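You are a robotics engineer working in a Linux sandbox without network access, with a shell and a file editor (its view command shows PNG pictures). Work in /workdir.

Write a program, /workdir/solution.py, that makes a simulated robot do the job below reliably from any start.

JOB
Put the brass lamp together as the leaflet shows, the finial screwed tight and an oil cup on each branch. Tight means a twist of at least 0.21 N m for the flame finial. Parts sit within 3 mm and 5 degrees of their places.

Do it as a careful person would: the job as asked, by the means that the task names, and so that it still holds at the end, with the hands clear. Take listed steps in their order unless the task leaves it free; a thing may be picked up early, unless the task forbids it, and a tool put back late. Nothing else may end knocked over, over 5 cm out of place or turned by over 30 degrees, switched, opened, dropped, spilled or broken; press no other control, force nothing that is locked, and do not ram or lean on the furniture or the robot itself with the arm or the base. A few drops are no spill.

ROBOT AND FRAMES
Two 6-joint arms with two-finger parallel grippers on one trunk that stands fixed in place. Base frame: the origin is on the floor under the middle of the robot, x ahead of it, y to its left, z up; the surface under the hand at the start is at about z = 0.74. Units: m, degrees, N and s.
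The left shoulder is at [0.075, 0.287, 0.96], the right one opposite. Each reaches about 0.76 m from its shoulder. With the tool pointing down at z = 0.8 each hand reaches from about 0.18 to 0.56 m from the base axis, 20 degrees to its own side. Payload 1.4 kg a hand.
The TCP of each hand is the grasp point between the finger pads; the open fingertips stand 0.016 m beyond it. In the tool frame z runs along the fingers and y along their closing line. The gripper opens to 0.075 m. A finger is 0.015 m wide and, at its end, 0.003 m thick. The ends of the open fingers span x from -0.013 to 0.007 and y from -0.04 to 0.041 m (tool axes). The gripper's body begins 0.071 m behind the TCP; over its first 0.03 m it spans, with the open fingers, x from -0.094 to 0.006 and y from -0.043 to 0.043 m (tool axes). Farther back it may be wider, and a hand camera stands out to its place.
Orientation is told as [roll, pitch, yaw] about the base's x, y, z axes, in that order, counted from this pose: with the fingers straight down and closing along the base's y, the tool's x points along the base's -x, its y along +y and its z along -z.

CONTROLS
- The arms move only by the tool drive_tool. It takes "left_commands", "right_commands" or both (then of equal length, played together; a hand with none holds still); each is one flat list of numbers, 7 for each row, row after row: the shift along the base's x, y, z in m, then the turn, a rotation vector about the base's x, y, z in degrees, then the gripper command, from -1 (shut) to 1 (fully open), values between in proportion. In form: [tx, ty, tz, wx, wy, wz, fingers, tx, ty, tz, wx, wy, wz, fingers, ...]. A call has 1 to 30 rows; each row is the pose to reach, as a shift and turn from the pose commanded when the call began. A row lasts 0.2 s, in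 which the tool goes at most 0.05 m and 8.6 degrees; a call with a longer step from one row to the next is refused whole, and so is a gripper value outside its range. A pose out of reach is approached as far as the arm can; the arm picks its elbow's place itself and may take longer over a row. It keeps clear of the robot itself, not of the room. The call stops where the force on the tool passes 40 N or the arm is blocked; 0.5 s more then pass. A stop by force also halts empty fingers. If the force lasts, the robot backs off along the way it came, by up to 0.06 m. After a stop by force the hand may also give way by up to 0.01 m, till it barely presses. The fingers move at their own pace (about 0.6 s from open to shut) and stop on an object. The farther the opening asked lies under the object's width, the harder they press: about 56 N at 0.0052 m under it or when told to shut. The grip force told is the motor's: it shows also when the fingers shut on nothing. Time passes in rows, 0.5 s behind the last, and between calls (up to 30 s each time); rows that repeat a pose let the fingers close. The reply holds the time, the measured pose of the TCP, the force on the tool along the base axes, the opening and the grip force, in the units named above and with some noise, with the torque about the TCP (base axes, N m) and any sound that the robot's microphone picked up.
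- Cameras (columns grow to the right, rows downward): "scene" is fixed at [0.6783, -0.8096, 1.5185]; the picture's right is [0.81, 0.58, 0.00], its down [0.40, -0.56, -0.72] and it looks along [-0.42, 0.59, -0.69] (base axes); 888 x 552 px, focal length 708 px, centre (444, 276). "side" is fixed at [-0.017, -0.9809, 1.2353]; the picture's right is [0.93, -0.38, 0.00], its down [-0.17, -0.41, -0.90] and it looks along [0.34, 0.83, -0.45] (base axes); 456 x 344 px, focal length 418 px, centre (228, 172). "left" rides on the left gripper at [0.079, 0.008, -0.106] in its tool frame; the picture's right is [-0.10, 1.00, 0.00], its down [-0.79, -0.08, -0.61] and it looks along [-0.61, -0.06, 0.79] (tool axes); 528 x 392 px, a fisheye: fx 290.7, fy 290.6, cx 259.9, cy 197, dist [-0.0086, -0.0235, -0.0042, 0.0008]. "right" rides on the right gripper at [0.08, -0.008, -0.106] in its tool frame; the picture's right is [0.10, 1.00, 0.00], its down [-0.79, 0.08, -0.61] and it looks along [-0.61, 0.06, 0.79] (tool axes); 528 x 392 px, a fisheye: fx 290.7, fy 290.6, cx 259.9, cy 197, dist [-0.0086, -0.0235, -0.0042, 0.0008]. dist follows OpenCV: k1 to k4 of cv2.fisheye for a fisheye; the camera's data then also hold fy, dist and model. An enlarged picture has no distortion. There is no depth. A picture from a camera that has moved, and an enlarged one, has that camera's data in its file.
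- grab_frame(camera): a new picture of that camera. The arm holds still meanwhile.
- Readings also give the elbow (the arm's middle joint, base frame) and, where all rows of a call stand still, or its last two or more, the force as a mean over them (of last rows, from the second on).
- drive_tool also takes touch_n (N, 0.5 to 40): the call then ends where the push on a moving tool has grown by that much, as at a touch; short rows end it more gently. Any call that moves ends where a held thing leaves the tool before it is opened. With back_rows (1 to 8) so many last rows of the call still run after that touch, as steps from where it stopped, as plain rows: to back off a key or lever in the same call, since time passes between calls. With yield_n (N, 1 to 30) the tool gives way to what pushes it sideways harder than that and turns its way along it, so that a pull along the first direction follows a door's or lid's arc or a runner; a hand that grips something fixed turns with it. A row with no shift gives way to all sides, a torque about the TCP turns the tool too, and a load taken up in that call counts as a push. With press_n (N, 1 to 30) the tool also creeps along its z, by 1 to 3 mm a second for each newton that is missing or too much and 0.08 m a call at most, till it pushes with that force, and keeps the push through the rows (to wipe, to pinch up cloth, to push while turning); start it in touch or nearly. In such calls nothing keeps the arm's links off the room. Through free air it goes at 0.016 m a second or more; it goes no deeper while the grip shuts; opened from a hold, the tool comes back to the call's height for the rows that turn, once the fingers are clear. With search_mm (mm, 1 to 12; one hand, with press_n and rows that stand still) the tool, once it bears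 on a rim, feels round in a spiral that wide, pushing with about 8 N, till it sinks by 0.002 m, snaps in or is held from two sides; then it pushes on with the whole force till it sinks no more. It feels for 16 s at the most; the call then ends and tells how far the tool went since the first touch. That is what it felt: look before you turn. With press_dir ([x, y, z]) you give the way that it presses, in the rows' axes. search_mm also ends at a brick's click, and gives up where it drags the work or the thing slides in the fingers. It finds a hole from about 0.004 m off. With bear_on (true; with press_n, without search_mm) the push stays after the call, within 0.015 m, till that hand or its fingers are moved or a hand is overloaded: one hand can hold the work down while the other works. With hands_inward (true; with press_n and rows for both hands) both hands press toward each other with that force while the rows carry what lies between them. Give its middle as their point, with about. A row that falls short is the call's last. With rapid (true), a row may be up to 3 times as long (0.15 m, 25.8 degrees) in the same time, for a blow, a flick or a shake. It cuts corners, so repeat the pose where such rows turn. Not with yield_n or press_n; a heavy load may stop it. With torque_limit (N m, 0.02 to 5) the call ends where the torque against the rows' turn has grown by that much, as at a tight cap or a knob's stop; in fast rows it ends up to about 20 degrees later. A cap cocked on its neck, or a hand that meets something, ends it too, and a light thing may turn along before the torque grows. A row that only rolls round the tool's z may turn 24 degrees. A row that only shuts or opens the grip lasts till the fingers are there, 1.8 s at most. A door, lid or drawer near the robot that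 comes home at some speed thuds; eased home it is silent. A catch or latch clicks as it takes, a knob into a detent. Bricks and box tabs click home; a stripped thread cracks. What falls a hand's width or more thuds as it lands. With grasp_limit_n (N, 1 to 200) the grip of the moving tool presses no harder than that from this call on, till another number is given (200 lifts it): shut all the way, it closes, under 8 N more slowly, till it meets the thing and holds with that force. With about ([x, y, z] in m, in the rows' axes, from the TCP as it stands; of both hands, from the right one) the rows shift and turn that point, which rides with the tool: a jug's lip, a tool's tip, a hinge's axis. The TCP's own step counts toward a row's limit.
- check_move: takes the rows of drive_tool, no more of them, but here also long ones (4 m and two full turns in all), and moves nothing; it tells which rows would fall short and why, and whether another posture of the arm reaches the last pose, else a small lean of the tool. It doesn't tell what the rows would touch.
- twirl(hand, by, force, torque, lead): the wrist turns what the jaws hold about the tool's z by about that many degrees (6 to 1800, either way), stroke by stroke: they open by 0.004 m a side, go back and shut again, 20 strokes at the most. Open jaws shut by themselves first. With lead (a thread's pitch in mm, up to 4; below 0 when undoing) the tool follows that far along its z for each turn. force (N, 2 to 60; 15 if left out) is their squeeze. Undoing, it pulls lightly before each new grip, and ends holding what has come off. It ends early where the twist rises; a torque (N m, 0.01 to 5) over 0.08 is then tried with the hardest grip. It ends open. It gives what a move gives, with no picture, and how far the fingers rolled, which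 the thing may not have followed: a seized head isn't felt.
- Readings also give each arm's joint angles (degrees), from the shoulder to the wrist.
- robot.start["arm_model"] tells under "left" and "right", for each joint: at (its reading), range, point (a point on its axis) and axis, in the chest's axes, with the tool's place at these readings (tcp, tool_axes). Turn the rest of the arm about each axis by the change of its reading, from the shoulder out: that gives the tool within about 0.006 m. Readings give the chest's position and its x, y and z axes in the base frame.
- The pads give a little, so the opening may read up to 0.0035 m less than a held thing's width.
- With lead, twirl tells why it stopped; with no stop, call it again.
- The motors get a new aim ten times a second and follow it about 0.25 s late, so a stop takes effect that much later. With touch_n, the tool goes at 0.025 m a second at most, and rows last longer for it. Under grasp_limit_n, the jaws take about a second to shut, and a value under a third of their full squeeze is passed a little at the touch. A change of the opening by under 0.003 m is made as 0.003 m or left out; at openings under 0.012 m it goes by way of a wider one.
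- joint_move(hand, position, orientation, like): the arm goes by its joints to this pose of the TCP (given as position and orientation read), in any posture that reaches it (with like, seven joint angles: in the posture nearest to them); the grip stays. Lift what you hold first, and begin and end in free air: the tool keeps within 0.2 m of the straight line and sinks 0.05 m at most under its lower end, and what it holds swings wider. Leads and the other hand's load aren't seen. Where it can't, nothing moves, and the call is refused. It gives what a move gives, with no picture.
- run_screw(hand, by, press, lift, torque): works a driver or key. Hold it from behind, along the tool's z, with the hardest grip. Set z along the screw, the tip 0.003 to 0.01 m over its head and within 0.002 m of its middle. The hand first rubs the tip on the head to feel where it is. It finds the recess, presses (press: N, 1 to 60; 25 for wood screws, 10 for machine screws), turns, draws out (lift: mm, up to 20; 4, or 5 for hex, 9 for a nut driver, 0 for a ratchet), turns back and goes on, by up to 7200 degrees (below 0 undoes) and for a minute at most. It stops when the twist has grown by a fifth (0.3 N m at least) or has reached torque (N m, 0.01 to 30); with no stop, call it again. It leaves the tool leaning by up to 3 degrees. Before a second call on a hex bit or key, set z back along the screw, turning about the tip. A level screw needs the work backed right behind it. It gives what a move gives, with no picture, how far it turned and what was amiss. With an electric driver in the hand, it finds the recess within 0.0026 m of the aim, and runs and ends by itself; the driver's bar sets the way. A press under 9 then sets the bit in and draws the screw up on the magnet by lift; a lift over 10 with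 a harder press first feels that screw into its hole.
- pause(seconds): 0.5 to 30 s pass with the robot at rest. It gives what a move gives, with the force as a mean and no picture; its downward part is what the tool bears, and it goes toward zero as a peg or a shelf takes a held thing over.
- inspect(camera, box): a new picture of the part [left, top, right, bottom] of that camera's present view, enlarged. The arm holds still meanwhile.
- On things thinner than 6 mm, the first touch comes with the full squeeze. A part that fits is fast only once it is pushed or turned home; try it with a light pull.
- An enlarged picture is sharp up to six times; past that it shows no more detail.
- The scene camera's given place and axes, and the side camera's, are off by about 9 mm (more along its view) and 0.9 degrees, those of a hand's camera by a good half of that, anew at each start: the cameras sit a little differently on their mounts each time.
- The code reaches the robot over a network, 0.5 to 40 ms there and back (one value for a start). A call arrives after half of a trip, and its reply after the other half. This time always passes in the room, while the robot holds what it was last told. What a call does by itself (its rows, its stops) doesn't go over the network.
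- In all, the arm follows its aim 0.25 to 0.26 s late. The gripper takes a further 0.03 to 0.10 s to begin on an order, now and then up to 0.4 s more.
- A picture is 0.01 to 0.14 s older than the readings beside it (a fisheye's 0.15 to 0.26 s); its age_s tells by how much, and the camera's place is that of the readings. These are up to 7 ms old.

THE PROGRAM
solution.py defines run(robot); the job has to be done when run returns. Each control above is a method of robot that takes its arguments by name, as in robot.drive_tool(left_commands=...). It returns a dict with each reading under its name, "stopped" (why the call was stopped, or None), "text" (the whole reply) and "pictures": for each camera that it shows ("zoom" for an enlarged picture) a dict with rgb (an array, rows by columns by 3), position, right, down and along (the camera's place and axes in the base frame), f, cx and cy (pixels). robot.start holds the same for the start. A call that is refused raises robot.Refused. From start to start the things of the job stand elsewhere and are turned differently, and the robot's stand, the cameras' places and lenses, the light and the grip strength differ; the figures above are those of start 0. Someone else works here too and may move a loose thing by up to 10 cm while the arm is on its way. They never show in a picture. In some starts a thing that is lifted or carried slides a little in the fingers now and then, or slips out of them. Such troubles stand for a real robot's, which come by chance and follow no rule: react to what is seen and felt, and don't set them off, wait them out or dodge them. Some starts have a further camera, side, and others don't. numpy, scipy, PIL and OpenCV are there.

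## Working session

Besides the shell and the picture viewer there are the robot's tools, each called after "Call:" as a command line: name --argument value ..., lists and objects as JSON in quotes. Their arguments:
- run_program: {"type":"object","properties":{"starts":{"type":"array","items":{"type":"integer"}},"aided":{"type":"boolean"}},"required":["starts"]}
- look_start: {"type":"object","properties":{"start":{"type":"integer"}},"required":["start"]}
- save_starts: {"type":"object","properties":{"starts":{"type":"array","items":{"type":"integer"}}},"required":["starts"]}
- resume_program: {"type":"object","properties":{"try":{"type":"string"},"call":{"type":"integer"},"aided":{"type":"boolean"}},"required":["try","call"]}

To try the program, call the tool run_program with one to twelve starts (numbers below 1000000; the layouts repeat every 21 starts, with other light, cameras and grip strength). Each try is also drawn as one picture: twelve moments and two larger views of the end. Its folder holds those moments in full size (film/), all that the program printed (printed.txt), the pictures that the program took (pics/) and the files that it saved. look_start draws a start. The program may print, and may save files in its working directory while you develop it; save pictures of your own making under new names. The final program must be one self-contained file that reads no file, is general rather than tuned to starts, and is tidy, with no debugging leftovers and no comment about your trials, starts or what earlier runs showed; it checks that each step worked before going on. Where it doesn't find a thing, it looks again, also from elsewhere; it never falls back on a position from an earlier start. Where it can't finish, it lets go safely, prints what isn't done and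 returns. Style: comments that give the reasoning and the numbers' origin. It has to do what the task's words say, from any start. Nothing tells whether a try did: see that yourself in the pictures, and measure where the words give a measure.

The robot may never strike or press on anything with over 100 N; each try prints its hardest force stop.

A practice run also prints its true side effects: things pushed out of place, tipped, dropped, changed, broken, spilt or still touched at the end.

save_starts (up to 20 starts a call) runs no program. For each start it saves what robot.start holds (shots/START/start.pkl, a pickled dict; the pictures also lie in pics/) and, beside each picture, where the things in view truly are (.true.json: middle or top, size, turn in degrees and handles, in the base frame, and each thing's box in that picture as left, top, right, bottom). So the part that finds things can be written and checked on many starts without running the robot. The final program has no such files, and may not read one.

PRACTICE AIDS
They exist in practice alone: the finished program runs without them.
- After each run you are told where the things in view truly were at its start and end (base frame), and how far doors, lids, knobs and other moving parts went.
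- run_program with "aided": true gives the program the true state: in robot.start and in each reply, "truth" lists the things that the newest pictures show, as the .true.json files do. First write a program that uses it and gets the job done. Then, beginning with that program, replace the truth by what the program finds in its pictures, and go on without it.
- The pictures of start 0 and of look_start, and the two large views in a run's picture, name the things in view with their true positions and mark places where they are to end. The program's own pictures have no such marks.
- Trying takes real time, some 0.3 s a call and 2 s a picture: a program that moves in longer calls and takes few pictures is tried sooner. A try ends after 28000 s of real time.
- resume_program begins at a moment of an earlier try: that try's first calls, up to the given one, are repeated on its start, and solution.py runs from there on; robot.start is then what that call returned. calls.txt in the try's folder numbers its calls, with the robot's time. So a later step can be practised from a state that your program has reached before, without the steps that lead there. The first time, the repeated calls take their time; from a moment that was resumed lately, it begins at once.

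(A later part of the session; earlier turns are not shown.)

```bash
cd /workdir/src; cat edges.py space.py
```

```text
from belief import *
from dev import *


# --- Fitting a shape to the edges in a picture ---------------------------------------------------------------

def brassiness(rgb):
    """Brass takes the blue out of whatever it mirrors, even the dark table; nothing else near it does."""
    return np.log((rgb[..., 1] + 5) / (rgb[..., 2] + 5))


def edge_score(inner, outer, step, kind):
    """How well a change of colour suits an edge of that kind, 0 to 1. step: the change right at the place."""
    light = (inner.sum(-1) + outer.sum(-1)) / 6 + 25
    sharp = np.sqrt((step * step).sum(-1)) / light
    sharp = sharp / (sharp + 0.12)
    b = brassiness(inner)
    within = np.clip(0.5 + 2.5 * b, 0.35, 1)    # never nothing: at a grazing angle brass looks white
    brass = within * (0.55 + 0.45 * np.clip((b - brassiness(outer)) / 0.35, -0.6, 1))
    hole = np.clip((outer[..., 1] - inner[..., 1]) / light * 2.5, 0, 1)
    return sharp * np.choose(kind, [brass, hole, 0.6 * within, 0.8])


class Trace:
    """The edges of one shape in one picture, pulled from a first guess onto what the picture shows.

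    camera and guess are poses in the base frame, cov is the doubt of the guess against the camera, and
    hidden(eye, points) tells which points other things hide."""
    POINTS = 110        # along a whole outline
    READINGS = 25       # errors of neighbouring points go together: an outline is worth about so many
    BLUR = 0.0006       # radians by which a camera's blur may swell a bright thing
    SLACK = 0.0002      # m: how far the real edges lie off the drawn shapes

    def __init__(self, view, camera, shape, guess, cov, hidden):
        self.view, self.camera, self.shape, self.hidden = view, camera, shape, hidden
        self.guess, self.cov, self.T = guess, cov, guess
        self.quality = self.surprise = self.share = 0.0

    def draw(self):
        """Lay out points along the visible edges; false if there are too few."""
        view, seen = self.view, inv(self.camera) @ self.T
        centre = apply(seen, self.shape.centre)
        if centre[2] < 0.02:
            return False
        X, px, normal, kind = self.shape.contour(view, seen, self.POINTS)
        keep = (px > 2).all(1) & (px < [view.w - 3, view.h - 3]).all(1)
        if keep.any():
            keep[keep] = ~self.hidden(self.camera[:3, 3], apply(self.T, X[keep]))
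        self.X, self.px, self.normal, self.kind = X[keep], px[keep], normal[keep], kind[keep]
        self.share = keep.mean()
        self.scale = view.f / np.linalg.norm(centre)
        self.sigma = np.hypot(0.35, self.SLACK * self.scale)
        return keep.sum() > 11

    def probe(self, reach):
        """Score the picture along each point's normal, reach pixels either way, and keep the peaks."""
        k = int(np.clip(np.ceil(np.log2(reach / 12)), 0, 3))
        n = int(np.ceil(reach / 2 ** k)) + 3
        s = np.arange(-n, n + 1.0)
        at = (self.px[:, None] / 2 ** k + self.normal[:, None] * s[:, None]).astype(np.float32)
        line = cv2.remap(self.view.level(k), at[..., 0], at[..., 1], cv2.INTER_LINEAR,
                         borderMode=cv2.BORDER_REPLICATE)
        step = line[:, 3:-1] - line[:, 1:-3]
        score = edge_score(line[:, :-4], line[:, 4:], step, self.kind[:, None])
        g = np.sqrt((step * step).sum(-1))
        before, here, after = g[:, :-2], g[:, 1:-1], g[:, 2:]
        peak = (here >= before) & (here > after)
        self.score = score[:, 1:-1] * peak
        self.place = (s[3:-3] + 0.5 * (before - after) / np.where(peak, before - 2 * here + after, 1e9)) * 2 ** k
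        self.grain = 2 ** k

    def offsets(self):
        """How far the points are now from where they were drawn, and how that changes with the pose."""
        world = apply(self.T, self.X)
        P = (world - self.camera[:3, 3]) @ self.camera[:3, :3]
        px = self.view.project(P[:, None] + 1e-5 * np.eye(4, 3))
        slope = np.einsum('ij,njk->nki', self.camera[:3, :3], (px[:, :3] - px[:, 3:]) / 1e-5)
        return px[:, 3] - self.px, np.concatenate([slope, np.cross((world - self.T[:3, 3])[:, None], slope)], 2)

    def match(self, width):
        """Pair each point with the best peak about width pixels near; gives slopes, gaps and weights."""
        moved, slope = self.offsets()
        width = max(width, 1.2 * self.grain, 2 * self.sigma)
        gap = self.place - (moved * self.normal).sum(1)[:, None]
        pull = self.score / (1 + (gap / width) ** 2) ** 2
        best = np.arange(len(gap)), pull.argmax(1)
        self.gap, self.found = gap[best], self.score[best]
        weight = pull[best] * self.READINGS / self.POINTS / max(self.sigma, 0.3 * width) ** 2
        return np.einsum('nk,nki->ni', self.normal, slope), self.gap, weight

    def solve(self, J, gap, weight, swell=0.0):
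        """One step of least squares between the gaps and the first guess.

        The whole outline may be swollen by some pixels, so a thin thing's width says little of its distance."""
        self.A, b = J.T @ (J * weight[:, None]), J.T @ (weight * gap)
        if swell:
            alike = weight * (self.kind != CREASE)
            share = J.T @ alike / (alike.sum() + swell ** -2)
            self.A, b = self.A - np.outer(share, J.T @ alike), b - share * (alike @ gap)
        before = difference(self.T, self.guess)
        pull = np.linalg.solve(np.eye(6) + self.A @ self.cov, b + self.A @ before)
        after = self.cov @ pull
        self.T, self.b, self.surprise = nudged(self.guess, after), pull, float(pull @ after)

    def shift(self, by):
        """Move the shape so that its outline shifts by so many pixels."""
        for _ in range(2):
            moved, slope = self.offsets()
            weight = 1 / len(moved) / (1 + 0.0005 * self.scale) ** 2
            self.solve(slope.reshape(-1, 6), (by - moved).ravel(), np.full(moved.size, weight))

    def refine(self, reaches):
        """Draw, match and solve, looking ever less far (m) for the edges. Gives the share borne out."""
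        self.quality = 0.0
        for reach in reaches:
            if not self.draw():
                return 0.0
            reach = max(reach * self.scale, 3.0)
            self.probe(reach)
            for share in (0.6, 0.35, 0.2):
                self.solve(*self.match(share * reach), np.hypot(0.6 * self.sigma, self.BLUR * self.view.f))
        self.match(0)
        self.quality = float(np.mean(np.clip(self.found / 0.3, 0, 1) * (np.abs(self.gap) < 1 + 1.6 * self.sigma)))
        return self.quality

    def slide(self, reach):
        """The best few shifts of the whole outline within reach pixels."""
        detail = min(self.shape.detail * self.scale, reach / 5)
        k = int(np.clip(np.floor(np.log2(max(detail, 1))), 0, 3))
        n = int(np.ceil(reach / 2 ** k))
        at = np.rint(self.px / 2 ** k).astype(int)
        low, pad = at.min(0), n + 3
        high = at.max(0) + 2 * pad + 1
        image = cv2.copyMakeBorder(self.view.level(k), pad, pad + 1, pad, pad + 1, cv2.BORDER_REPLICATE)
        image = image[low[1]:high[1], low[0]:high[0]]
        at = at - low + pad
        steps = np.array([[1, 0], [1, 1], [0, 1], [-1, 1], [-1, 0], [-1, -1], [0, -1], [1, -1]])
        way = np.rint(np.arctan2(self.normal[:, 1], self.normal[:, 0]) * 4 / np.pi).astype(int) % 8
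        total = np.zeros((2 * n + 1, 2 * n + 1), np.float32)
        for w, kind in set(zip(way, self.kind)):
            mine = at[(way == w) & (self.kind == kind)]
            (x0, y0), (x1, y1), (dx, dy) = mine.min(0) - n - 1, mine.max(0) + n + 2, steps[w]
            inner, outer = image[y0 - dy:y1 - dy, x0 - dx:x1 - dx], image[y0 + dy:y1 + dy, x0 + dx:x1 + dx]
            along = image[y0 + dx:y1 + dx, x0 - dy:x1 - dy] - image[y0 - dx:y1 - dx, x0 + dy:x1 + dy]
            step = outer - inner
            a, b = (step * step).sum(-1), (along * along).sum(-1)
            score = (edge_score(inner, outer, step, kind) * a / (a + 2 * b + 4)).astype(np.float32)
            score = (score + cv2.dilate(score, np.ones((3, 3)))) / 2
            for x, y in mine - [x0, y0]:
                total += score[y - n:y + n + 1, x - n:x + n + 1]
        grid = np.arange(-n, n + 1) * 2.0 ** k
        total = total * (1 - 0.2 * (grid ** 2 + grid[:, None] ** 2) / reach ** 2)
        y, x = np.nonzero(total >= cv2.dilate(total, np.ones((5, 5))))
        order = np.argsort(-total[y, x])[:3]
        return [np.array([grid[x[i]], grid[y[i]]]) for i in order if total[y[i], x[i]] > 0.6 * total.max()]

    @property
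    def worth(self):
        """Quality, less a toll for lying far outside the doubt of the guess."""
        return self.quality - 0.01 * max(self.surprise - 8, 0)

    def search(self, starts=()):
        """The best fit within the doubt of the guess, begun from the guess and from any further poses."""
        best = copy.copy(self)
        for T in (self.guess, *starts):
            self.T = T
            if not self.draw():
                continue
            slope = self.offsets()[1].mean(0)
            reach = 3.5 * np.sqrt(np.linalg.eigvalsh(slope @ self.cov @ slope.T)[-1] + 1e-9)
            near = reach < max(0.002 * self.scale, 3)
            for by in [None] if near else self.slide(min(reach + 2, 250)):
                trial = copy.copy(self)
                if by is not None:
                    trial.shift(by)
                trial.refine((0.002, 0.001) if near and not starts else (0.003, 0.002, 0.001))
                best = trial if trial.worth > best.worth else best
                if best.worth > 0.85:
                    return best
        return best.polished()

    def polished(self):
        """Shake a middling fit: it may have caught on the inner edge of a rim, a millimetre or two off."""
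        best, draw = self, np.random.default_rng(0)
        for _ in range(8):
            if 0.4 < best.worth < 0.85:
                trial, ray = copy.copy(best), best.T[:3, 3] - self.camera[:3, 3]
                trial.T = nudged(best.T, draw.normal(0, [0.001] * 3 + [0.015, 0.015, 0.04]) + np.r_[ray, 0, 0, 0] * draw.normal(0, 0.015))
                trial.refine((0.0015, 0.001))
                best = trial if trial.worth > best.worth else best
        return best
from arm import *


# --- Keeping clear -------------------------------------------------------------------------------------------

TRUNK = np.array([[-0.2, -0.42, 0.0], [0.125, 0.42, 0.89]])     # corners of the plate that carries the arms
CLEAR = 0.015       # m kept round the hand on free moves: several times the error of a fast move


class Space:
    """Everything that one arm has to keep clear of, as it stands now."""

    def __init__(self, bench, arm, ignore=(), other=True):
        self.arm = arm
        things = [t for t in bench.things if t not in ignore and t is not arm.held]
        self.tree = cKDTree(np.vstack([bench.clutter] + [t.skin() for t in things]), balanced_tree=False, compact_nodes=False)
        self.other = bench.other(arm).balls() if other else None

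    def clearance(self, q, width, load=None, floor=0.0):
        """Least free distance for each posture. Bulky parts of the arm count 5 mm larger than the fingertips.

        load: points of a held thing, in tool axes. floor: how much lower the table counts."""
        centres, radii = self.arm.balls(q, width)
        radii = radii + 0.005 * np.r_[~TIPS, np.ones(len(radii) - len(TIPS))]
        if load is not None:
            centres = np.concatenate([apply(self.arm.posed(q), load), centres], -2)
            radii = np.r_[np.zeros(len(load)), radii]
        small = radii < 0.02
        gap = centres[..., 2] - TABLE + floor - radii
        for mine, far in ((small, 0.035), (~small, 0.09)):
            apart = self.tree.query(centres[..., mine, :], distance_upper_bound=far)[0]
            gap[..., mine] = np.minimum(gap[..., mine], apart - radii[mine])
        gap = gap.min(-1)
        # check_move shows that the robot keeps about 0.04 m from its plate and 0.015 m from its upper arm.
        ends, sizes = centres[..., :-4, :], radii[:-4]
        outside = np.maximum(np.maximum(TRUNK[0] - ends, ends - TRUNK[1]), 0)
        gap = np.minimum(gap, (norm(outside) - sizes).min(-1) - 0.034)
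        hand = np.r_[:len(radii) - 40:5, len(radii) - 40:len(radii) - 12]
        upper = norm(centres[..., hand, None, :] - centres[..., None, -4:, :])
        gap = np.minimum(gap, (upper - radii[hand, None] - radii[-4:]).min((-1, -2)) - 0.01)
        if self.other is not None:
            mine, theirs = radii > 0.004, self.other[1] > 0.004
            apart = norm(centres[..., mine, None, :] - self.other[0][theirs])
            gap = np.minimum(gap, (apart - radii[mine, None] - self.other[1][theirs]).min((-1, -2)) - 0.01)
        return gap

    def route(self, goal, width):
        """Joint angles along a free way to the goal. If need be, it first leads out of the tight ends."""
        start, load = self.arm.q, self.arm.held.load() if self.arm.held else None
        with suppress(Trouble):
            return self.link(start, goal, width, load)
        outward, inward = self.escape(start, width, load), self.escape(goal, width, load)
        return np.vstack([outward, self.link(outward[-1], inward[-1], width, load), inward[::-1]])

    def escape(self, q, width, load):
        """Small steps from a posture into the open, each the one of many drawn that gains most room."""
        way, draw = [q], np.random.default_rng(0)
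        for _ in range(10):
            steps = way[-1] + np.linspace(0, 1, 5)[:, None, None] * draw.normal(0, [1, 1, 1, 2, 2, 3], (80, 6))
            gap = np.minimum(self.clearance(steps, width, load), 2 * CLEAR)
            gain = (gap[-1] - gap[0]) * (gap.min(0) > gap[0] - 0.0005) * (inverse(self.arm.side, forward(self.arm.side, steps[-1])[0])[1] > 1)
            if gain.max() > 0.0005:
                way.append(steps[-1, gain.argmax()])
        return np.array(way)

    def link(self, start, goal, width, load):
        """A free way between two postures: direct, or by way of one or two drawn ones."""
        arm = self.arm
        ends = self.clearance(np.array([start, goal]), width, load)
        tips = arm.posed(np.array([start, goal]))[:, :3, 3]

        def leg(a, b):
            return a + np.linspace(0, 1, int(np.abs((b - a) * [1, 1, 1, 0.6, 0.5, 0.4]).max() / 2) + 2)[1:, None] * (b - a)

        def free(a, b):
            # Near an end that is itself tight, the way need only widen with the distance from it.
            for q in (leg(a, b)[3::4], leg(a, b)):
                if len(q):
                    away = norm(arm.posed(q)[:, None, :3, 3] - tips)
                    need = np.minimum((ends - 0.002 + 0.15 * away).min(1), CLEAR)
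                    if (self.clearance(q, width, load) < need).any():
                        return False
            return True

        if free(start, goal):
            return leg(start, goal)
        draw = np.random.default_rng(0)
        for scatter in (8, 16, 28, 45):
            vias = start + draw.uniform(0, 1, (70, 1)) * (goal - start) + draw.normal(0, scatter, (70, 6))
            vias = np.clip(vias - [0, 0.7 * scatter, 0, 0, 0, 0], Q_LOW + 8, Q_HIGH - 8)
            vias = vias[(arm.reach(arm.posed(vias))[1] > 5) & (self.clearance(vias, width, load) > 1.5 * CLEAR)]
            vias = vias[np.argsort(norm(vias - start) + norm(vias - goal))]
            outward, inward = [], []
            for via in vias[:25]:
                out, back = free(start, via), free(via, goal)
                if out and back:
                    return np.vstack([leg(start, via), leg(via, goal)])
                outward, inward = outward + [via] * out, inward + [via] * back
            for a in outward[:4]:
                for b in inward[:4]:
                    if free(a, b):
                        return np.vstack([leg(start, a), leg(a, b), leg(b, goal)])
        raise Trouble(f'no free way for the {arm.side} arm')

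    def way_out(self, T, width, length=0.05):
        """The straight way off a tight place that gains room soonest: its end, and the least room on it."""
        back = -T[:3, 2]
        ways = unit([back, back + 0.4 * UP, back + UP, back + 3 * UP, UP, back * [1, 1, 0]]
                    + [back + 0.4 * sign * T[:3, 0] for sign in (1, -1)])
        steps = length * np.array([0.06, 0.12, 0.2, 0.3, 0.45, 0.7, 1.0])
        poses = shifted(T, ways[:, None] * steps[:, None])
        q, room = self.arm.reach(poses)
        gap = np.where(room > 0, self.clearance(q, width, floor=0.003), -1)
        best = np.argmax(4 * gap.min(1) + np.minimum(gap, CLEAR).mean(1))
        return poses[best, -1], gap[best].min()


def travel(bench, arm, T, pace=0.04):
    """Take the arm to a true pose along a free way."""
    goal, room = inverse(arm.side, arm.aim(T))
    if room < 0:
        raise Trouble(f'a pose is out of the {arm.side} arm\'s reach')
    q = Space(bench, arm).route(goal, arm.width)
    poses, last, rows = forward(arm.side, q)[0], arm.read, []
    for k in range(len(q) - 1):
        step = difference(poses[k + 1], last)
        # Short rows near both ends, where things are close and the arm would cut corners.
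        near = min(norm(poses[k, :3, 3] - end[:3, 3]) for end in (arm.read, poses[-1]))
        if max(norm(step[:3]), norm(step[3:]) / 3.2) > min(pace, 0.015 + near / 2):
            rows, last = rows + [k], poses[k]
    arm.steer(q[rows + [-1]])


def withdraw(bench, arm):
    """Draw the hand straight back out of wherever it is."""
    arm.follow([Space(bench, arm).way_out(arm.T, arm.width)[0]], 0.01, free=False)
```

```bash
cd /workdir/src; cat bench.py grips.py plan.py
```

```text
from space import *


# --- The parts, the cameras, and looking at the one with the other -------------------------------------------

# How each kind can rest on the table: the upward direction in its own axes and the height of its origin (mm).
UPRIGHT = ((0, 0, 1), 0)
RESTS = {kind: [UPRIGHT] for kind in ('foot', 'dish', 'stout', 'ring', 'slim', 'bowl', 'bead', 'cup')}
RESTS['branch'] = [((0.06, 1, 0), 6.6), ((0.06, -1, 0), 6.6), ((-0.36, 0, 0.93), 17), ((0.06, 0, 1), 17)]
RESTS['finial'] = [((0.22, 0.954, -0.2), 14.8), ((-0.22, 0.954, -0.2), 14.8)]
PUT_WAYS = {'branch': 3, 'finial': 1}    # how many of these are steady enough to put a part down in
LYING, TEETER = ('branch', 'finial'), doubt(0.0007, 2)      # these rest less surely than on a flat foot
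ROUND = ('foot', 'dish', 'stout', 'slim', 'bead')     # these look alike however they are turned
SYMMETRY = {'ring': 90, 'bowl': 72, 'cup': 72}        # and these after so many degrees
# How a part may come to lie after a fall, worked out from its shape.
FALLEN = {'dish': [((0, 0, -1), 20)], 'bowl': [((0, 0, -1), 26)], 'ring': [((0, 0, -1), 18), ((1, 0, 0), 29)],
          'stout': [((1, 0, 0), 19.4), ((0.9, 0, 0.45), 9.5), ((0.9, 0, -0.45), 27.4)], 'slim': [((1, 0, 0), 13.2)],
          'bead': [((1, 0, 0), 14.9)], 'cup': [((0, 0, -1), 28), ((0.95, 0, 0.31), 12)], 'finial': [UPRIGHT, ((0, 0.98, -0.2), 13)]}
FIXTURES = ('leaflet', 'block')


def laid(kind, rest, R, place):
    """Poses of a part at rest in one of its ways, turned by R, with its middle over a place on the table."""
    up, height = unit(rest[0]), rest[1] / 1000
    R = R @ rot(unit(np.cross(up, UP) + [1e-9, 0, 0]) * np.radians(angle(up, UP)))
    return pose(R, (place - R @ SHAPE[kind].centre) * [1, 1, 0] + [0, 0, TABLE + height])


def resting(shift, degrees):
    """Doubt of a thing that lies on a level face: free to slide and to turn, but not to rise or lean."""
    return doubt([shift, shift, 0.0002], [0.15, 0.15, degrees])


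class Thing:
    """A part of the lamp: loose on the table, held by an arm, or fitted to another part."""

    def __init__(self, bench, kind, T, cov):
        self.kind, self.shape = kind, SHAPE[kind]
        self.fitted, self.seen, self.lost = False, False, True
        self.failures, self.place, self.origin = [], None, T
        self.frame = Frame(bench.belief, T, cov)
        self.shapes = [self.shape, SHAPE['rod']] if kind == 'foot' else [self.shape]

    @property
    def T(self):
        return self.frame.T

    @property
    def centre(self):
        return apply(self.T, self.shape.centre)

    def skin(self):
        return apply(self.T, np.vstack([shape.skin() for shape in self.shapes]))

    def failed(self, arm, grips):
        """A cost for the grips that are like one that has failed with this arm."""
        cost = np.zeros(len(grips))
        for who, G in self.failures:
            apart = norm(grips[:, :3, :3].reshape(-1, 9) - G[:3, :3].ravel()) + norm(grips[:, :3, 3] - G[:3, 3]) / 0.03
            cost += (who is arm) * 1.2 * np.exp(-apart / 0.6)
        return cost

    def load(self):
        """A thinned-out skin, in the axes of the hand that holds the thing."""
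        points = self.shape.skin()
        return apply(self.frame.local, points[::len(points) // 80 + 1])


class Bench:
    """The robot, and all that it knows of the table."""

    def __init__(self, robot):
        self.robot, self.belief = robot, Belief()
        self.things, self.clutter = [], np.zeros((0, 3))
        self.arms = [Arm(self, side) for side in SIDES]
        # The side camera is left out: it is not always there, and too far off to tell small parts apart.
        self.lenses = {name: View(robot.start['pictures'][name]) for name in ('scene', *SIDES)}
        T = self.lenses['scene'].read       # the task: off by about 9 mm, more along the view, and 0.9 degrees
        self.cameras = {'scene': Frame(self.belief, T, doubt([0.008, 0.008, 0.016], 0.8, T[:3, :3]))}
        self.cameras.update({arm.side: arm.camera for arm in self.arms})
        self.aimed = self.tight = self.checked = False      # the steps of the job that add no part

    def other(self, arm):
        return self.arms[arm is self.arms[0]]

    def fitted(self, kind):
        return [thing for thing in self.things if thing.kind == kind and thing.fitted]

    def loose(self, kind):
        return [thing for thing in self.things if thing.kind == kind and not thing.fitted]

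    def lost(self):
        return [thing for thing in self.things if thing.lost and thing.kind not in FIXTURES]

    def call(self, control, **arguments):
        try:
            return getattr(self.robot, control)(**arguments)
        except self.robot.Refused as refusal:
            raise Trouble(f'{control} was refused: {refusal}') from refusal

    def snap(self, name, at=None, radius=0.0):
        """A camera's whole picture, or an enlarged one of a ball round a point; None if that is out of sight."""
        view = None
        if at is None:
            view = View(self.call('grab_frame', camera=name)['pictures'][name])
        else:
            lens, P = self.lenses[name], apply(inv(self.cameras[name].T), at)
            middle, half = lens.project(P), max(radius / norm(P) * lens.f, lens.h / 12)
            if angle(P, UP) < 56 and (middle > 8).all() and (middle < [lens.w - 8, lens.h - 8]).all():
                low, high = np.maximum(middle - half, 0), np.minimum(middle + half, [lens.w, lens.h])
                box = [int(v) for v in (*low, *high)]
                view = View(self.call('inspect', camera=name, box=box)['pictures']['zoom'])
        if view:
            view.camera, view.name = self.cameras[name], name
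        return view

    def screen(self, camera, but=None, fingers=True, arms=None, margin=0.0005):
        """A test of which points the arms, and the parts but one, hide from a camera."""
        solids = [(shape, inv(t.T), margin) for t in self.things if t is not but and not t.lost for shape in t.shapes]
        balls = [np.zeros((0, 4))]
        for arm in self.arms if arms is None else arms:
            centres, radii = arm.balls()
            own = camera is arm.camera
            if fingers:
                solids += [(SHAPE[name], inv(arm.T @ pose(p=[0, sign * arm.width / 2, 0])), margin + 0.001 * (not own))
                           for name, sign in (('finger', 1), ('thumb', -1))]
            solids.append((SHAPE['palm'], inv(arm.T), 0.0))
            if not own:
                balls.append(np.column_stack([centres, radii])[len(TIPS) + 16:])
        balls = np.vstack(balls)

        def hidden(eye, X):
            ray, C = X - eye, balls[:, :3] - eye
            t = np.clip(ray @ C.T / (ray * ray).sum(1)[:, None], 0, 1)
            out = (norm(ray[:, None] * t[..., None] - C) < balls[:, 3]).any(1)
            for shape, back, grown in solids:
                if not out.all():
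                    out[~out] = shape.hides(apply(back, eye), apply(back, X[~out]), grown)
            return out
        hidden.solids = [([k for k in SHAPE if SHAPE[k] is s][0], b, m) for s, b, m in solids]  # DEV
        return hidden

    def trace(self, view, thing, shape=None):
        """The thing's edges in a picture, as believed now."""
        cov = self.belief.spread(thing.frame, view.camera, thing.T[:3, 3])
        return Trace(view, view.camera.T, shape or thing.shape, thing.T, cov, self.screen(view.camera, thing))

    def accept(self, trace, frame):
        self.belief.learn(frame, trace.view.camera, trace.T, trace.A, trace.b)

    def measure(self, view, thing, shape=None, need=0.6):
        """Fit the thing in a picture and learn from it. True if it is there, False if not, None if hidden."""
        trace = self.trace(view, thing, shape) if view else None
        if not trace or not trace.draw() or trace.share < 0.2:
            return None
        holder = thing.frame.parent if thing.frame.parent in self.arms else None
        before, best = self.belief.cov, None
        # The filter may be too sure: a part can slide or swing in the fingers. The wider the doubt that
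        # a match needs, the better it has to be.
        for shift, degrees, toll in ((0, 0, 0), (0.002, 2, 0.08), (0.006, 8, 0.16), (0.006, 18, 0.18))[:3 + bool(holder)]:
            self.belief.cov, starts = before.copy(), []
            if shift:
                thing.frame.loosen(doubt(shift, degrees) if holder else resting(shift / 2, degrees * (thing.kind not in ROUND)))
                for arm in self.arms:
                    arm.loosen(doubt(shift / 2, shift * 110))
                if holder:
                    swings = [(1, 2)] + [(0, 1.2), (2, 1.2)] * (degrees > 10)
                    starts = [about(apply(holder.T, holder.pad), turn(holder.T[:3, axis], sign * k * degrees)) @ thing.T
                              for axis, k in swings for sign in (1, -1)]
            trace = self.trace(view, thing, shape).search(starts)
            show(trace, (thing.kind if shape is not SHAPE['tip'] else 'tip') + '+' * bool(shift), need + toll)  # DEV
            if trace.worth - toll > (best[0] if best else need):
                best = trace.worth - toll, trace, self.belief.cov
            if best and best[0] > 0.74:
                break
        self.belief.cov = best[2] if best else before
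        if best:
            self.accept(best[1], thing.frame)
        return bool(best)

    def calibrate(self, arm):
        """Find the camera's true seat on the hand from the outlines of the fingers, at two openings."""
        good = 0
        for opening in (0.03, 0.06):
            arm.grip(opening)
            for view in (self.snap(arm.side), self.snap(arm.side, apply(arm.T, [0, 0, -0.005]), 0.055)):
                cov = self.belief.spread(arm, arm.camera, arm.T[:3, 3])
                trace = Trace(view, arm.camera.T, jaws(arm.width), arm.T, cov, self.screen(arm.camera, fingers=False))
                ray = unit(arm.T[:3, 3] - arm.camera.T[:3, 3])
                trace = trace.search([] if good else [shifted(arm.T, ray * d) for d in (-0.008, 0.008)])
                show(trace, 'jaws', 0.7)  # DEV
                if trace.worth > 0.7:
                    self.accept(trace, arm)
                    good += 1
        return good >= 3
from bench import *


# --- Ways to hold each part ----------------------------------------------------------------------------------

def girdle(height, width, cost=0.0):
    """Pinches across a turned part at one height, from every side."""
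    return [((0, 0, height), (np.cos(a), np.sin(a), 0), width, cost) for a in np.radians(np.arange(0, 180, 15))]


def askew(middle, across, thick, long):
    """Pinches up to 30 degrees off square, on a lying part that the arm can barely reach."""
    return [(middle, tuple(turn([0, 1, 0], a) @ across), thick * np.cos(np.radians(a)) + long * abs(np.sin(np.radians(a))),
             1 + abs(a) / 30) for a in (-30, -15, 15, 30)]


# Each pinch: its middle (mm) and its direction in the part's axes, the width there (mm), and a cost that
# ranks a grip on flat faces or a tall cylinder before one on a lip or a tube.
PINCHES = {
    'dish': girdle(15.5, 24), 'bowl': girdle(21.5, 24), 'ring': girdle(9.5, 58), 'bead': girdle(7, 30),
    'stout': girdle(20, 38.7), 'slim': girdle(25, 26.4),
    'cup': [((1.7 * x, 1.7 * y, 27), (x, y, 0), 46.6, 0) for x, y, _ in circle(1, 0, 5)]
    + [((-18.6 * x, -18.6 * y, 23.5), tuple(unit([x, y, k])), 4 + 5 * k, 1.5 + k) for x, y, _ in circle(1, 0, 5) for k in (0.5, 1)],
    'finial': girdle(5.7, 26) + [((0, 0, 33), (0, 1, 0), 6, 0.3), ((0, 0, 32), (1, 0, 0), 31, 1.0)]
    + askew((0, 0, 5.7), (1, 0, 0), 26, 10),
    'branch': [((3.5, 0, 9), (0, 1, 0), 11.6, 0), ((20, 0, 26), (0, 1, 0), 10, 0.6), ((45, 0, 7.5), (0, 1, 0), 10, 0.8),
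               ((0, 0, -8.5), (1, 0, 0), 11.8, 0.3), ((20, 0, 20), (0, 0, 1), 23.5, 0.8),
               ((44.5, 0, 7.3), (0, 0, 1), 11, 0.8), ((60, 0, 20.5), (1, 0, 0), 20, 1.0), ((60, 0, 20.5), (0, 1, 0), 20, 1.0)]
    + askew((0, 0, -8.5), (1, 0, 0), 11.8, 15) + askew((60, 0, 20.5), (1, 0, 0), 20, 2) + askew((44.5, 0, 7.3), (0, 0, 1), 11, 12),
}
# Places on the pads to pinch with (mm, tool axes), and their cost: the deeper, the more room for error.
PADS = (((-2, 0, 4), 0.0), ((0, 0, 8), 0.1), ((0.5, 0, 10.3), 0.2), ((1, 0, 12), 0.4))
SPARE = 0.009       # m between each open finger and the part
COMING = pose(p=np.outer([0, 0.01], -UP))[:, None]      # the open hand at the part, and on its way there


class Grips:
    """All grips on one kind of part that keep the hand off the rest of it; T is the tool in the part's axes."""
    known = {}

    def __init__(self, kind):
        tree, found, tested = cKDTree(SHAPE[kind].skin()), [], {}
        for middle, across, width, cost in PINCHES[kind]:
            first = unit(np.cross(across, UP if abs(across[2]) < 0.9 else [1, 0, 0]))
            ahead = turn(across, np.arange(0, 360, 10)) @ first
            R = np.vstack([np.stack([np.cross(y, ahead), y + 0 * ahead, ahead], -1) for y in np.outer([1, -1], across)])
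            for pad, more in PADS:
                T = pose(R, (middle - R @ pad) / 1000)
                case = middle, pad, None if kind in ROUND + ('ring',) else across     # round parts: one side will do
                if case not in tested:
                    shut, wide = (tree.query(hand_balls(*hand)[0], distance_upper_bound=0.04)[0] - SHUT_BALLS[:, 3]
                                  for hand in ((T, width / 1000 + 0.0025), (T @ COMING, opened(width / 1000))))
                    tested[case] = ((shut[:, :len(TIPS)].min(1) > 0.0003) & (shut[:, len(TIPS):].min(1) > 0.004)
                                    & (wide.min((0, 2)) > 0.0025))
                found += [(G, width / 1000, cost + more, np.array(pad) / 1000) for G in T[tested[case]]]
        self.T, self.width, self.cost, self.pad = map(np.array, zip(*found))

    @classmethod
    def of(cls, kind):
        if kind not in cls.known:
            cls.known[kind] = cls(kind)
        return cls.known[kind]


def opened(width, spare=SPARE):
    return np.minimum(width + 2 * spare, 0.075)


def standoff(T, by):
    """The tool drawn back from a part on the table: half along its fingers, half upward."""
    return shifted(T, by * unit(UP - T[..., :3, 2]))


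def strain(arm, T):
    """Cost of tool poses that come near the end of a joint or of the reach; infinite beyond."""
    q, room = arm.reach(T)
    folded = np.maximum(np.abs(q[..., 4] - 90) - 55, 0) / 15    # wrist nearly locked: it swings wide for little
    return np.where(room > 1, 4 / np.maximum(room, 1) + folded, np.inf)


def crowding(gap, least):
    """Cost of a free distance: infinite under the least, and fading over the next centimetre."""
    return np.where(gap > least, 0.8 * np.exp(np.minimum(least - gap, 0) / 0.004), np.inf)
from grips import *


# --- Choosing arm, grip and seat -----------------------------------------------------------------------------

ORDER = ['dish', 'stout', 'ring', 'slim', *['branch'] * 4, 'bowl', 'bead', 'finial', *['cup'] * 4]     # the leaflet's
ROD = 0.219         # height of the rod's tip
# Height at which each part sits on the rod: the foot's neck, then the parts' own heights added up.
LEVELS = {'dish': 0.0405, 'stout': 0.0605, 'ring': 0.1005, 'slim': 0.1185, 'bowl': 0.1685, 'bead': 0.1945,
          'finial': 0.2085}
STACK = ['foot', *LEVELS]
PEGS = {'branch': 0.016, 'cup': 0.009}      # length of a branch's tenon, and of its pin
FAIR = 2.6      # a way that costs more is so tight or so stretched that a detour is worth looking for


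def cheapest(bound, surcharge, limit=np.inf, most=2400):
    """The least bound + surcharge and its place, the slow surcharge being worked out only where it may matter."""
    best, order = (limit, None), np.argsort(bound, axis=None)
    for start in range(0, min(order.size, most), 40):
        batch = order[start:start + 40]
        batch = batch[bound.flat[batch] < best[0] - 0.05]
        if not len(batch):
            break
        total = bound.flat[batch] + surcharge(*np.unravel_index(batch, bound.shape))
        if total.min() < best[0]:
            best = total.min(), np.unravel_index(batch[total.argmin()], bound.shape)
    return best


class Spots:
    """Poses on the table, to take a thing from or to put it down at.

    drop: how far the fingers may reach under the thing, which then falls that little way."""

    def __init__(self, poses, extra=0.0, ignore=(), drop=0.0):
        self.poses, self.extra, self.ignore, self.drop = poses, extra, ignore, drop

    def bound(self, arm, T, pad):
        cost = strain(arm, T)
        near = np.isfinite(cost)
        centres, radii = hand_balls(T[near], 0.04)
        low = (centres[..., 2] - radii - 0.004 * (SHUT_BALLS[:, 2] < -0.03)).min(-1) - TABLE
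        cost[near] += strain(arm, standoff(T[near], 0.04)) / 2 + np.where(low > 0.0008 - self.drop, np.maximum(-500 * low, 0), np.inf)
        return cost + self.extra

    def surcharge(self, space, T, pad, width):
        q = space.arm.reach(np.array([T, standoff(T, 0.02)]))[0]
        return crowding(space.clearance(q, opened(width), floor=0.005 + self.drop).min(0), 0.003)


class Seats:
    """Poses on the lamp that a part may go to, straight down from depth above; each on its holder."""

    def __init__(self, kind, holders, places, ignore=()):
        self.kind, self.holders, self.places, self.ignore = kind, holders, np.array(places), ignore
        self.depth = PEGS[kind] if kind in PEGS else ROD - LEVELS[kind]

    @property
    def poses(self):
        return np.array([holder.T for holder in self.holders]) @ self.places

    def rest(self, holder, place):
        """How a part comes to rest at a place, and the doubt of that. A branch droops by its tenon's play."""
        droop = turn([0, 1, 0], 3.0 * (self.kind == 'branch'))
        yaw = 0 if self.kind in ROUND else 1.5 if self.kind == 'branch' else 4
        return holder.T @ place @ pose(droop), doubt([0.0005, 0.0005, 0.0015], [1, 1, yaw])

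    def swing(self, T, pad):
        """Degrees by which the hand has to swing down round its pinch, lest the rod's tip meet the palm.

        The palm begins 0.056 m behind the pinch; from 66 degrees on, the rod passes in front of it."""
        over = TABLE + ROD + 0.006 - (T[..., 2, 3] + (T[..., 2, :3] * pad).sum(-1))
        need = np.minimum(np.degrees(np.arccos(0.056 / np.maximum(over, 0.056))), 66)
        return np.maximum(need - np.degrees(np.arctan2(-T[..., 2, 0], -T[..., 2, 2])), 0) * (need > 0) * (self.kind in LEVELS)

    def bound(self, arm, T, pad):
        swing = self.swing(T, pad)
        top, low = shifted(T, (self.depth + 0.02) * UP), strain(arm, swung(T, pad, swing))
        # A part that is let go on the rod before it is down slides the rest of the way: possible, but rough.
        low = np.where(swing > 0, np.minimum(low, 3) + np.maximum(swing - 16, 0) / 20, low)
        return (strain(arm, top) + low) * 0.7

    def surcharge(self, space, T, pad, width):
        top, low = shifted(T, self.depth * UP), swung(T, pad, self.swing(T, pad))
        gap = space.clearance(space.arm.reach(np.array([top, low]))[0], opened(width, 0.003))
        slides = self.swing(T, pad) > 0
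        return crowding(gap[0], 0.001) + np.minimum(crowding(gap[1], 0.001), np.where(slides, 2, np.inf))


def swung(T, pad, degrees):
    """The tool swung round the pinch, its camera's side going down."""
    R = turn([0, -1, 0], degrees)
    return T @ pose(R, pad - (R @ pad[..., None])[..., 0])


class Way:
    """The cheapest way to bring a thing from a pose on the table to one of the goal's poses."""

    def __init__(self, bench, thing, goal, start=None, limit=np.inf, most=1200):
        self.cost, self.arm = limit, None
        grips, table = Grips.of(thing.kind), Spots(thing.T if start is None else start)
        for arm in bench.arms:
            picks = table.poses @ grips.T
            first = grips.cost + table.bound(arm, picks, None) + thing.failed(arm, grips.T)
            usable = np.flatnonzero(np.isfinite(first))
            T, pads, widths = goal.poses @ grips.T[usable, None], grips.pad[usable], grips.width[usable]
            bound = first[usable, None] + goal.bound(arm, T, pads[:, None])
            space = Space(bench, arm, [thing, *goal.ignore], other=False)
            order = np.argsort(bound.min(1, initial=np.inf))[:most]
            for batch in np.split(order, range(40, len(order), 40)):
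                batch = batch[bound[batch].min(1, initial=np.inf) < self.cost - 0.05]
                if not len(batch):
                    break
                crowd = table.surcharge(space, picks[usable[batch]], None, widths[batch])
                cost, place = cheapest(bound[batch] + crowd[:, None], lambda i, j: goal.surcharge(
                    space, T[batch[i], j], pads[batch[i]], widths[batch[i]]), self.cost, 240)
                if place:
                    self.cost, self.arm, self.grip, self.seat = cost, arm, usable[batch[place[0]]], place[1]


def best_seat(bench, arm, goal):
    """The goal's cheapest pose for what the arm holds, as it truly sits in the fingers."""
    T, space = goal.poses @ inv(arm.held.frame.local), Space(bench, arm, other=False)
    place = cheapest(goal.bound(arm, T, arm.pad), lambda j: goal.surcharge(space, T[j], arm.pad, arm.width))[1]
    if not place:
        raise Trouble(f'the {arm.held.kind} cannot be placed as it is held')
    return place[0]
```

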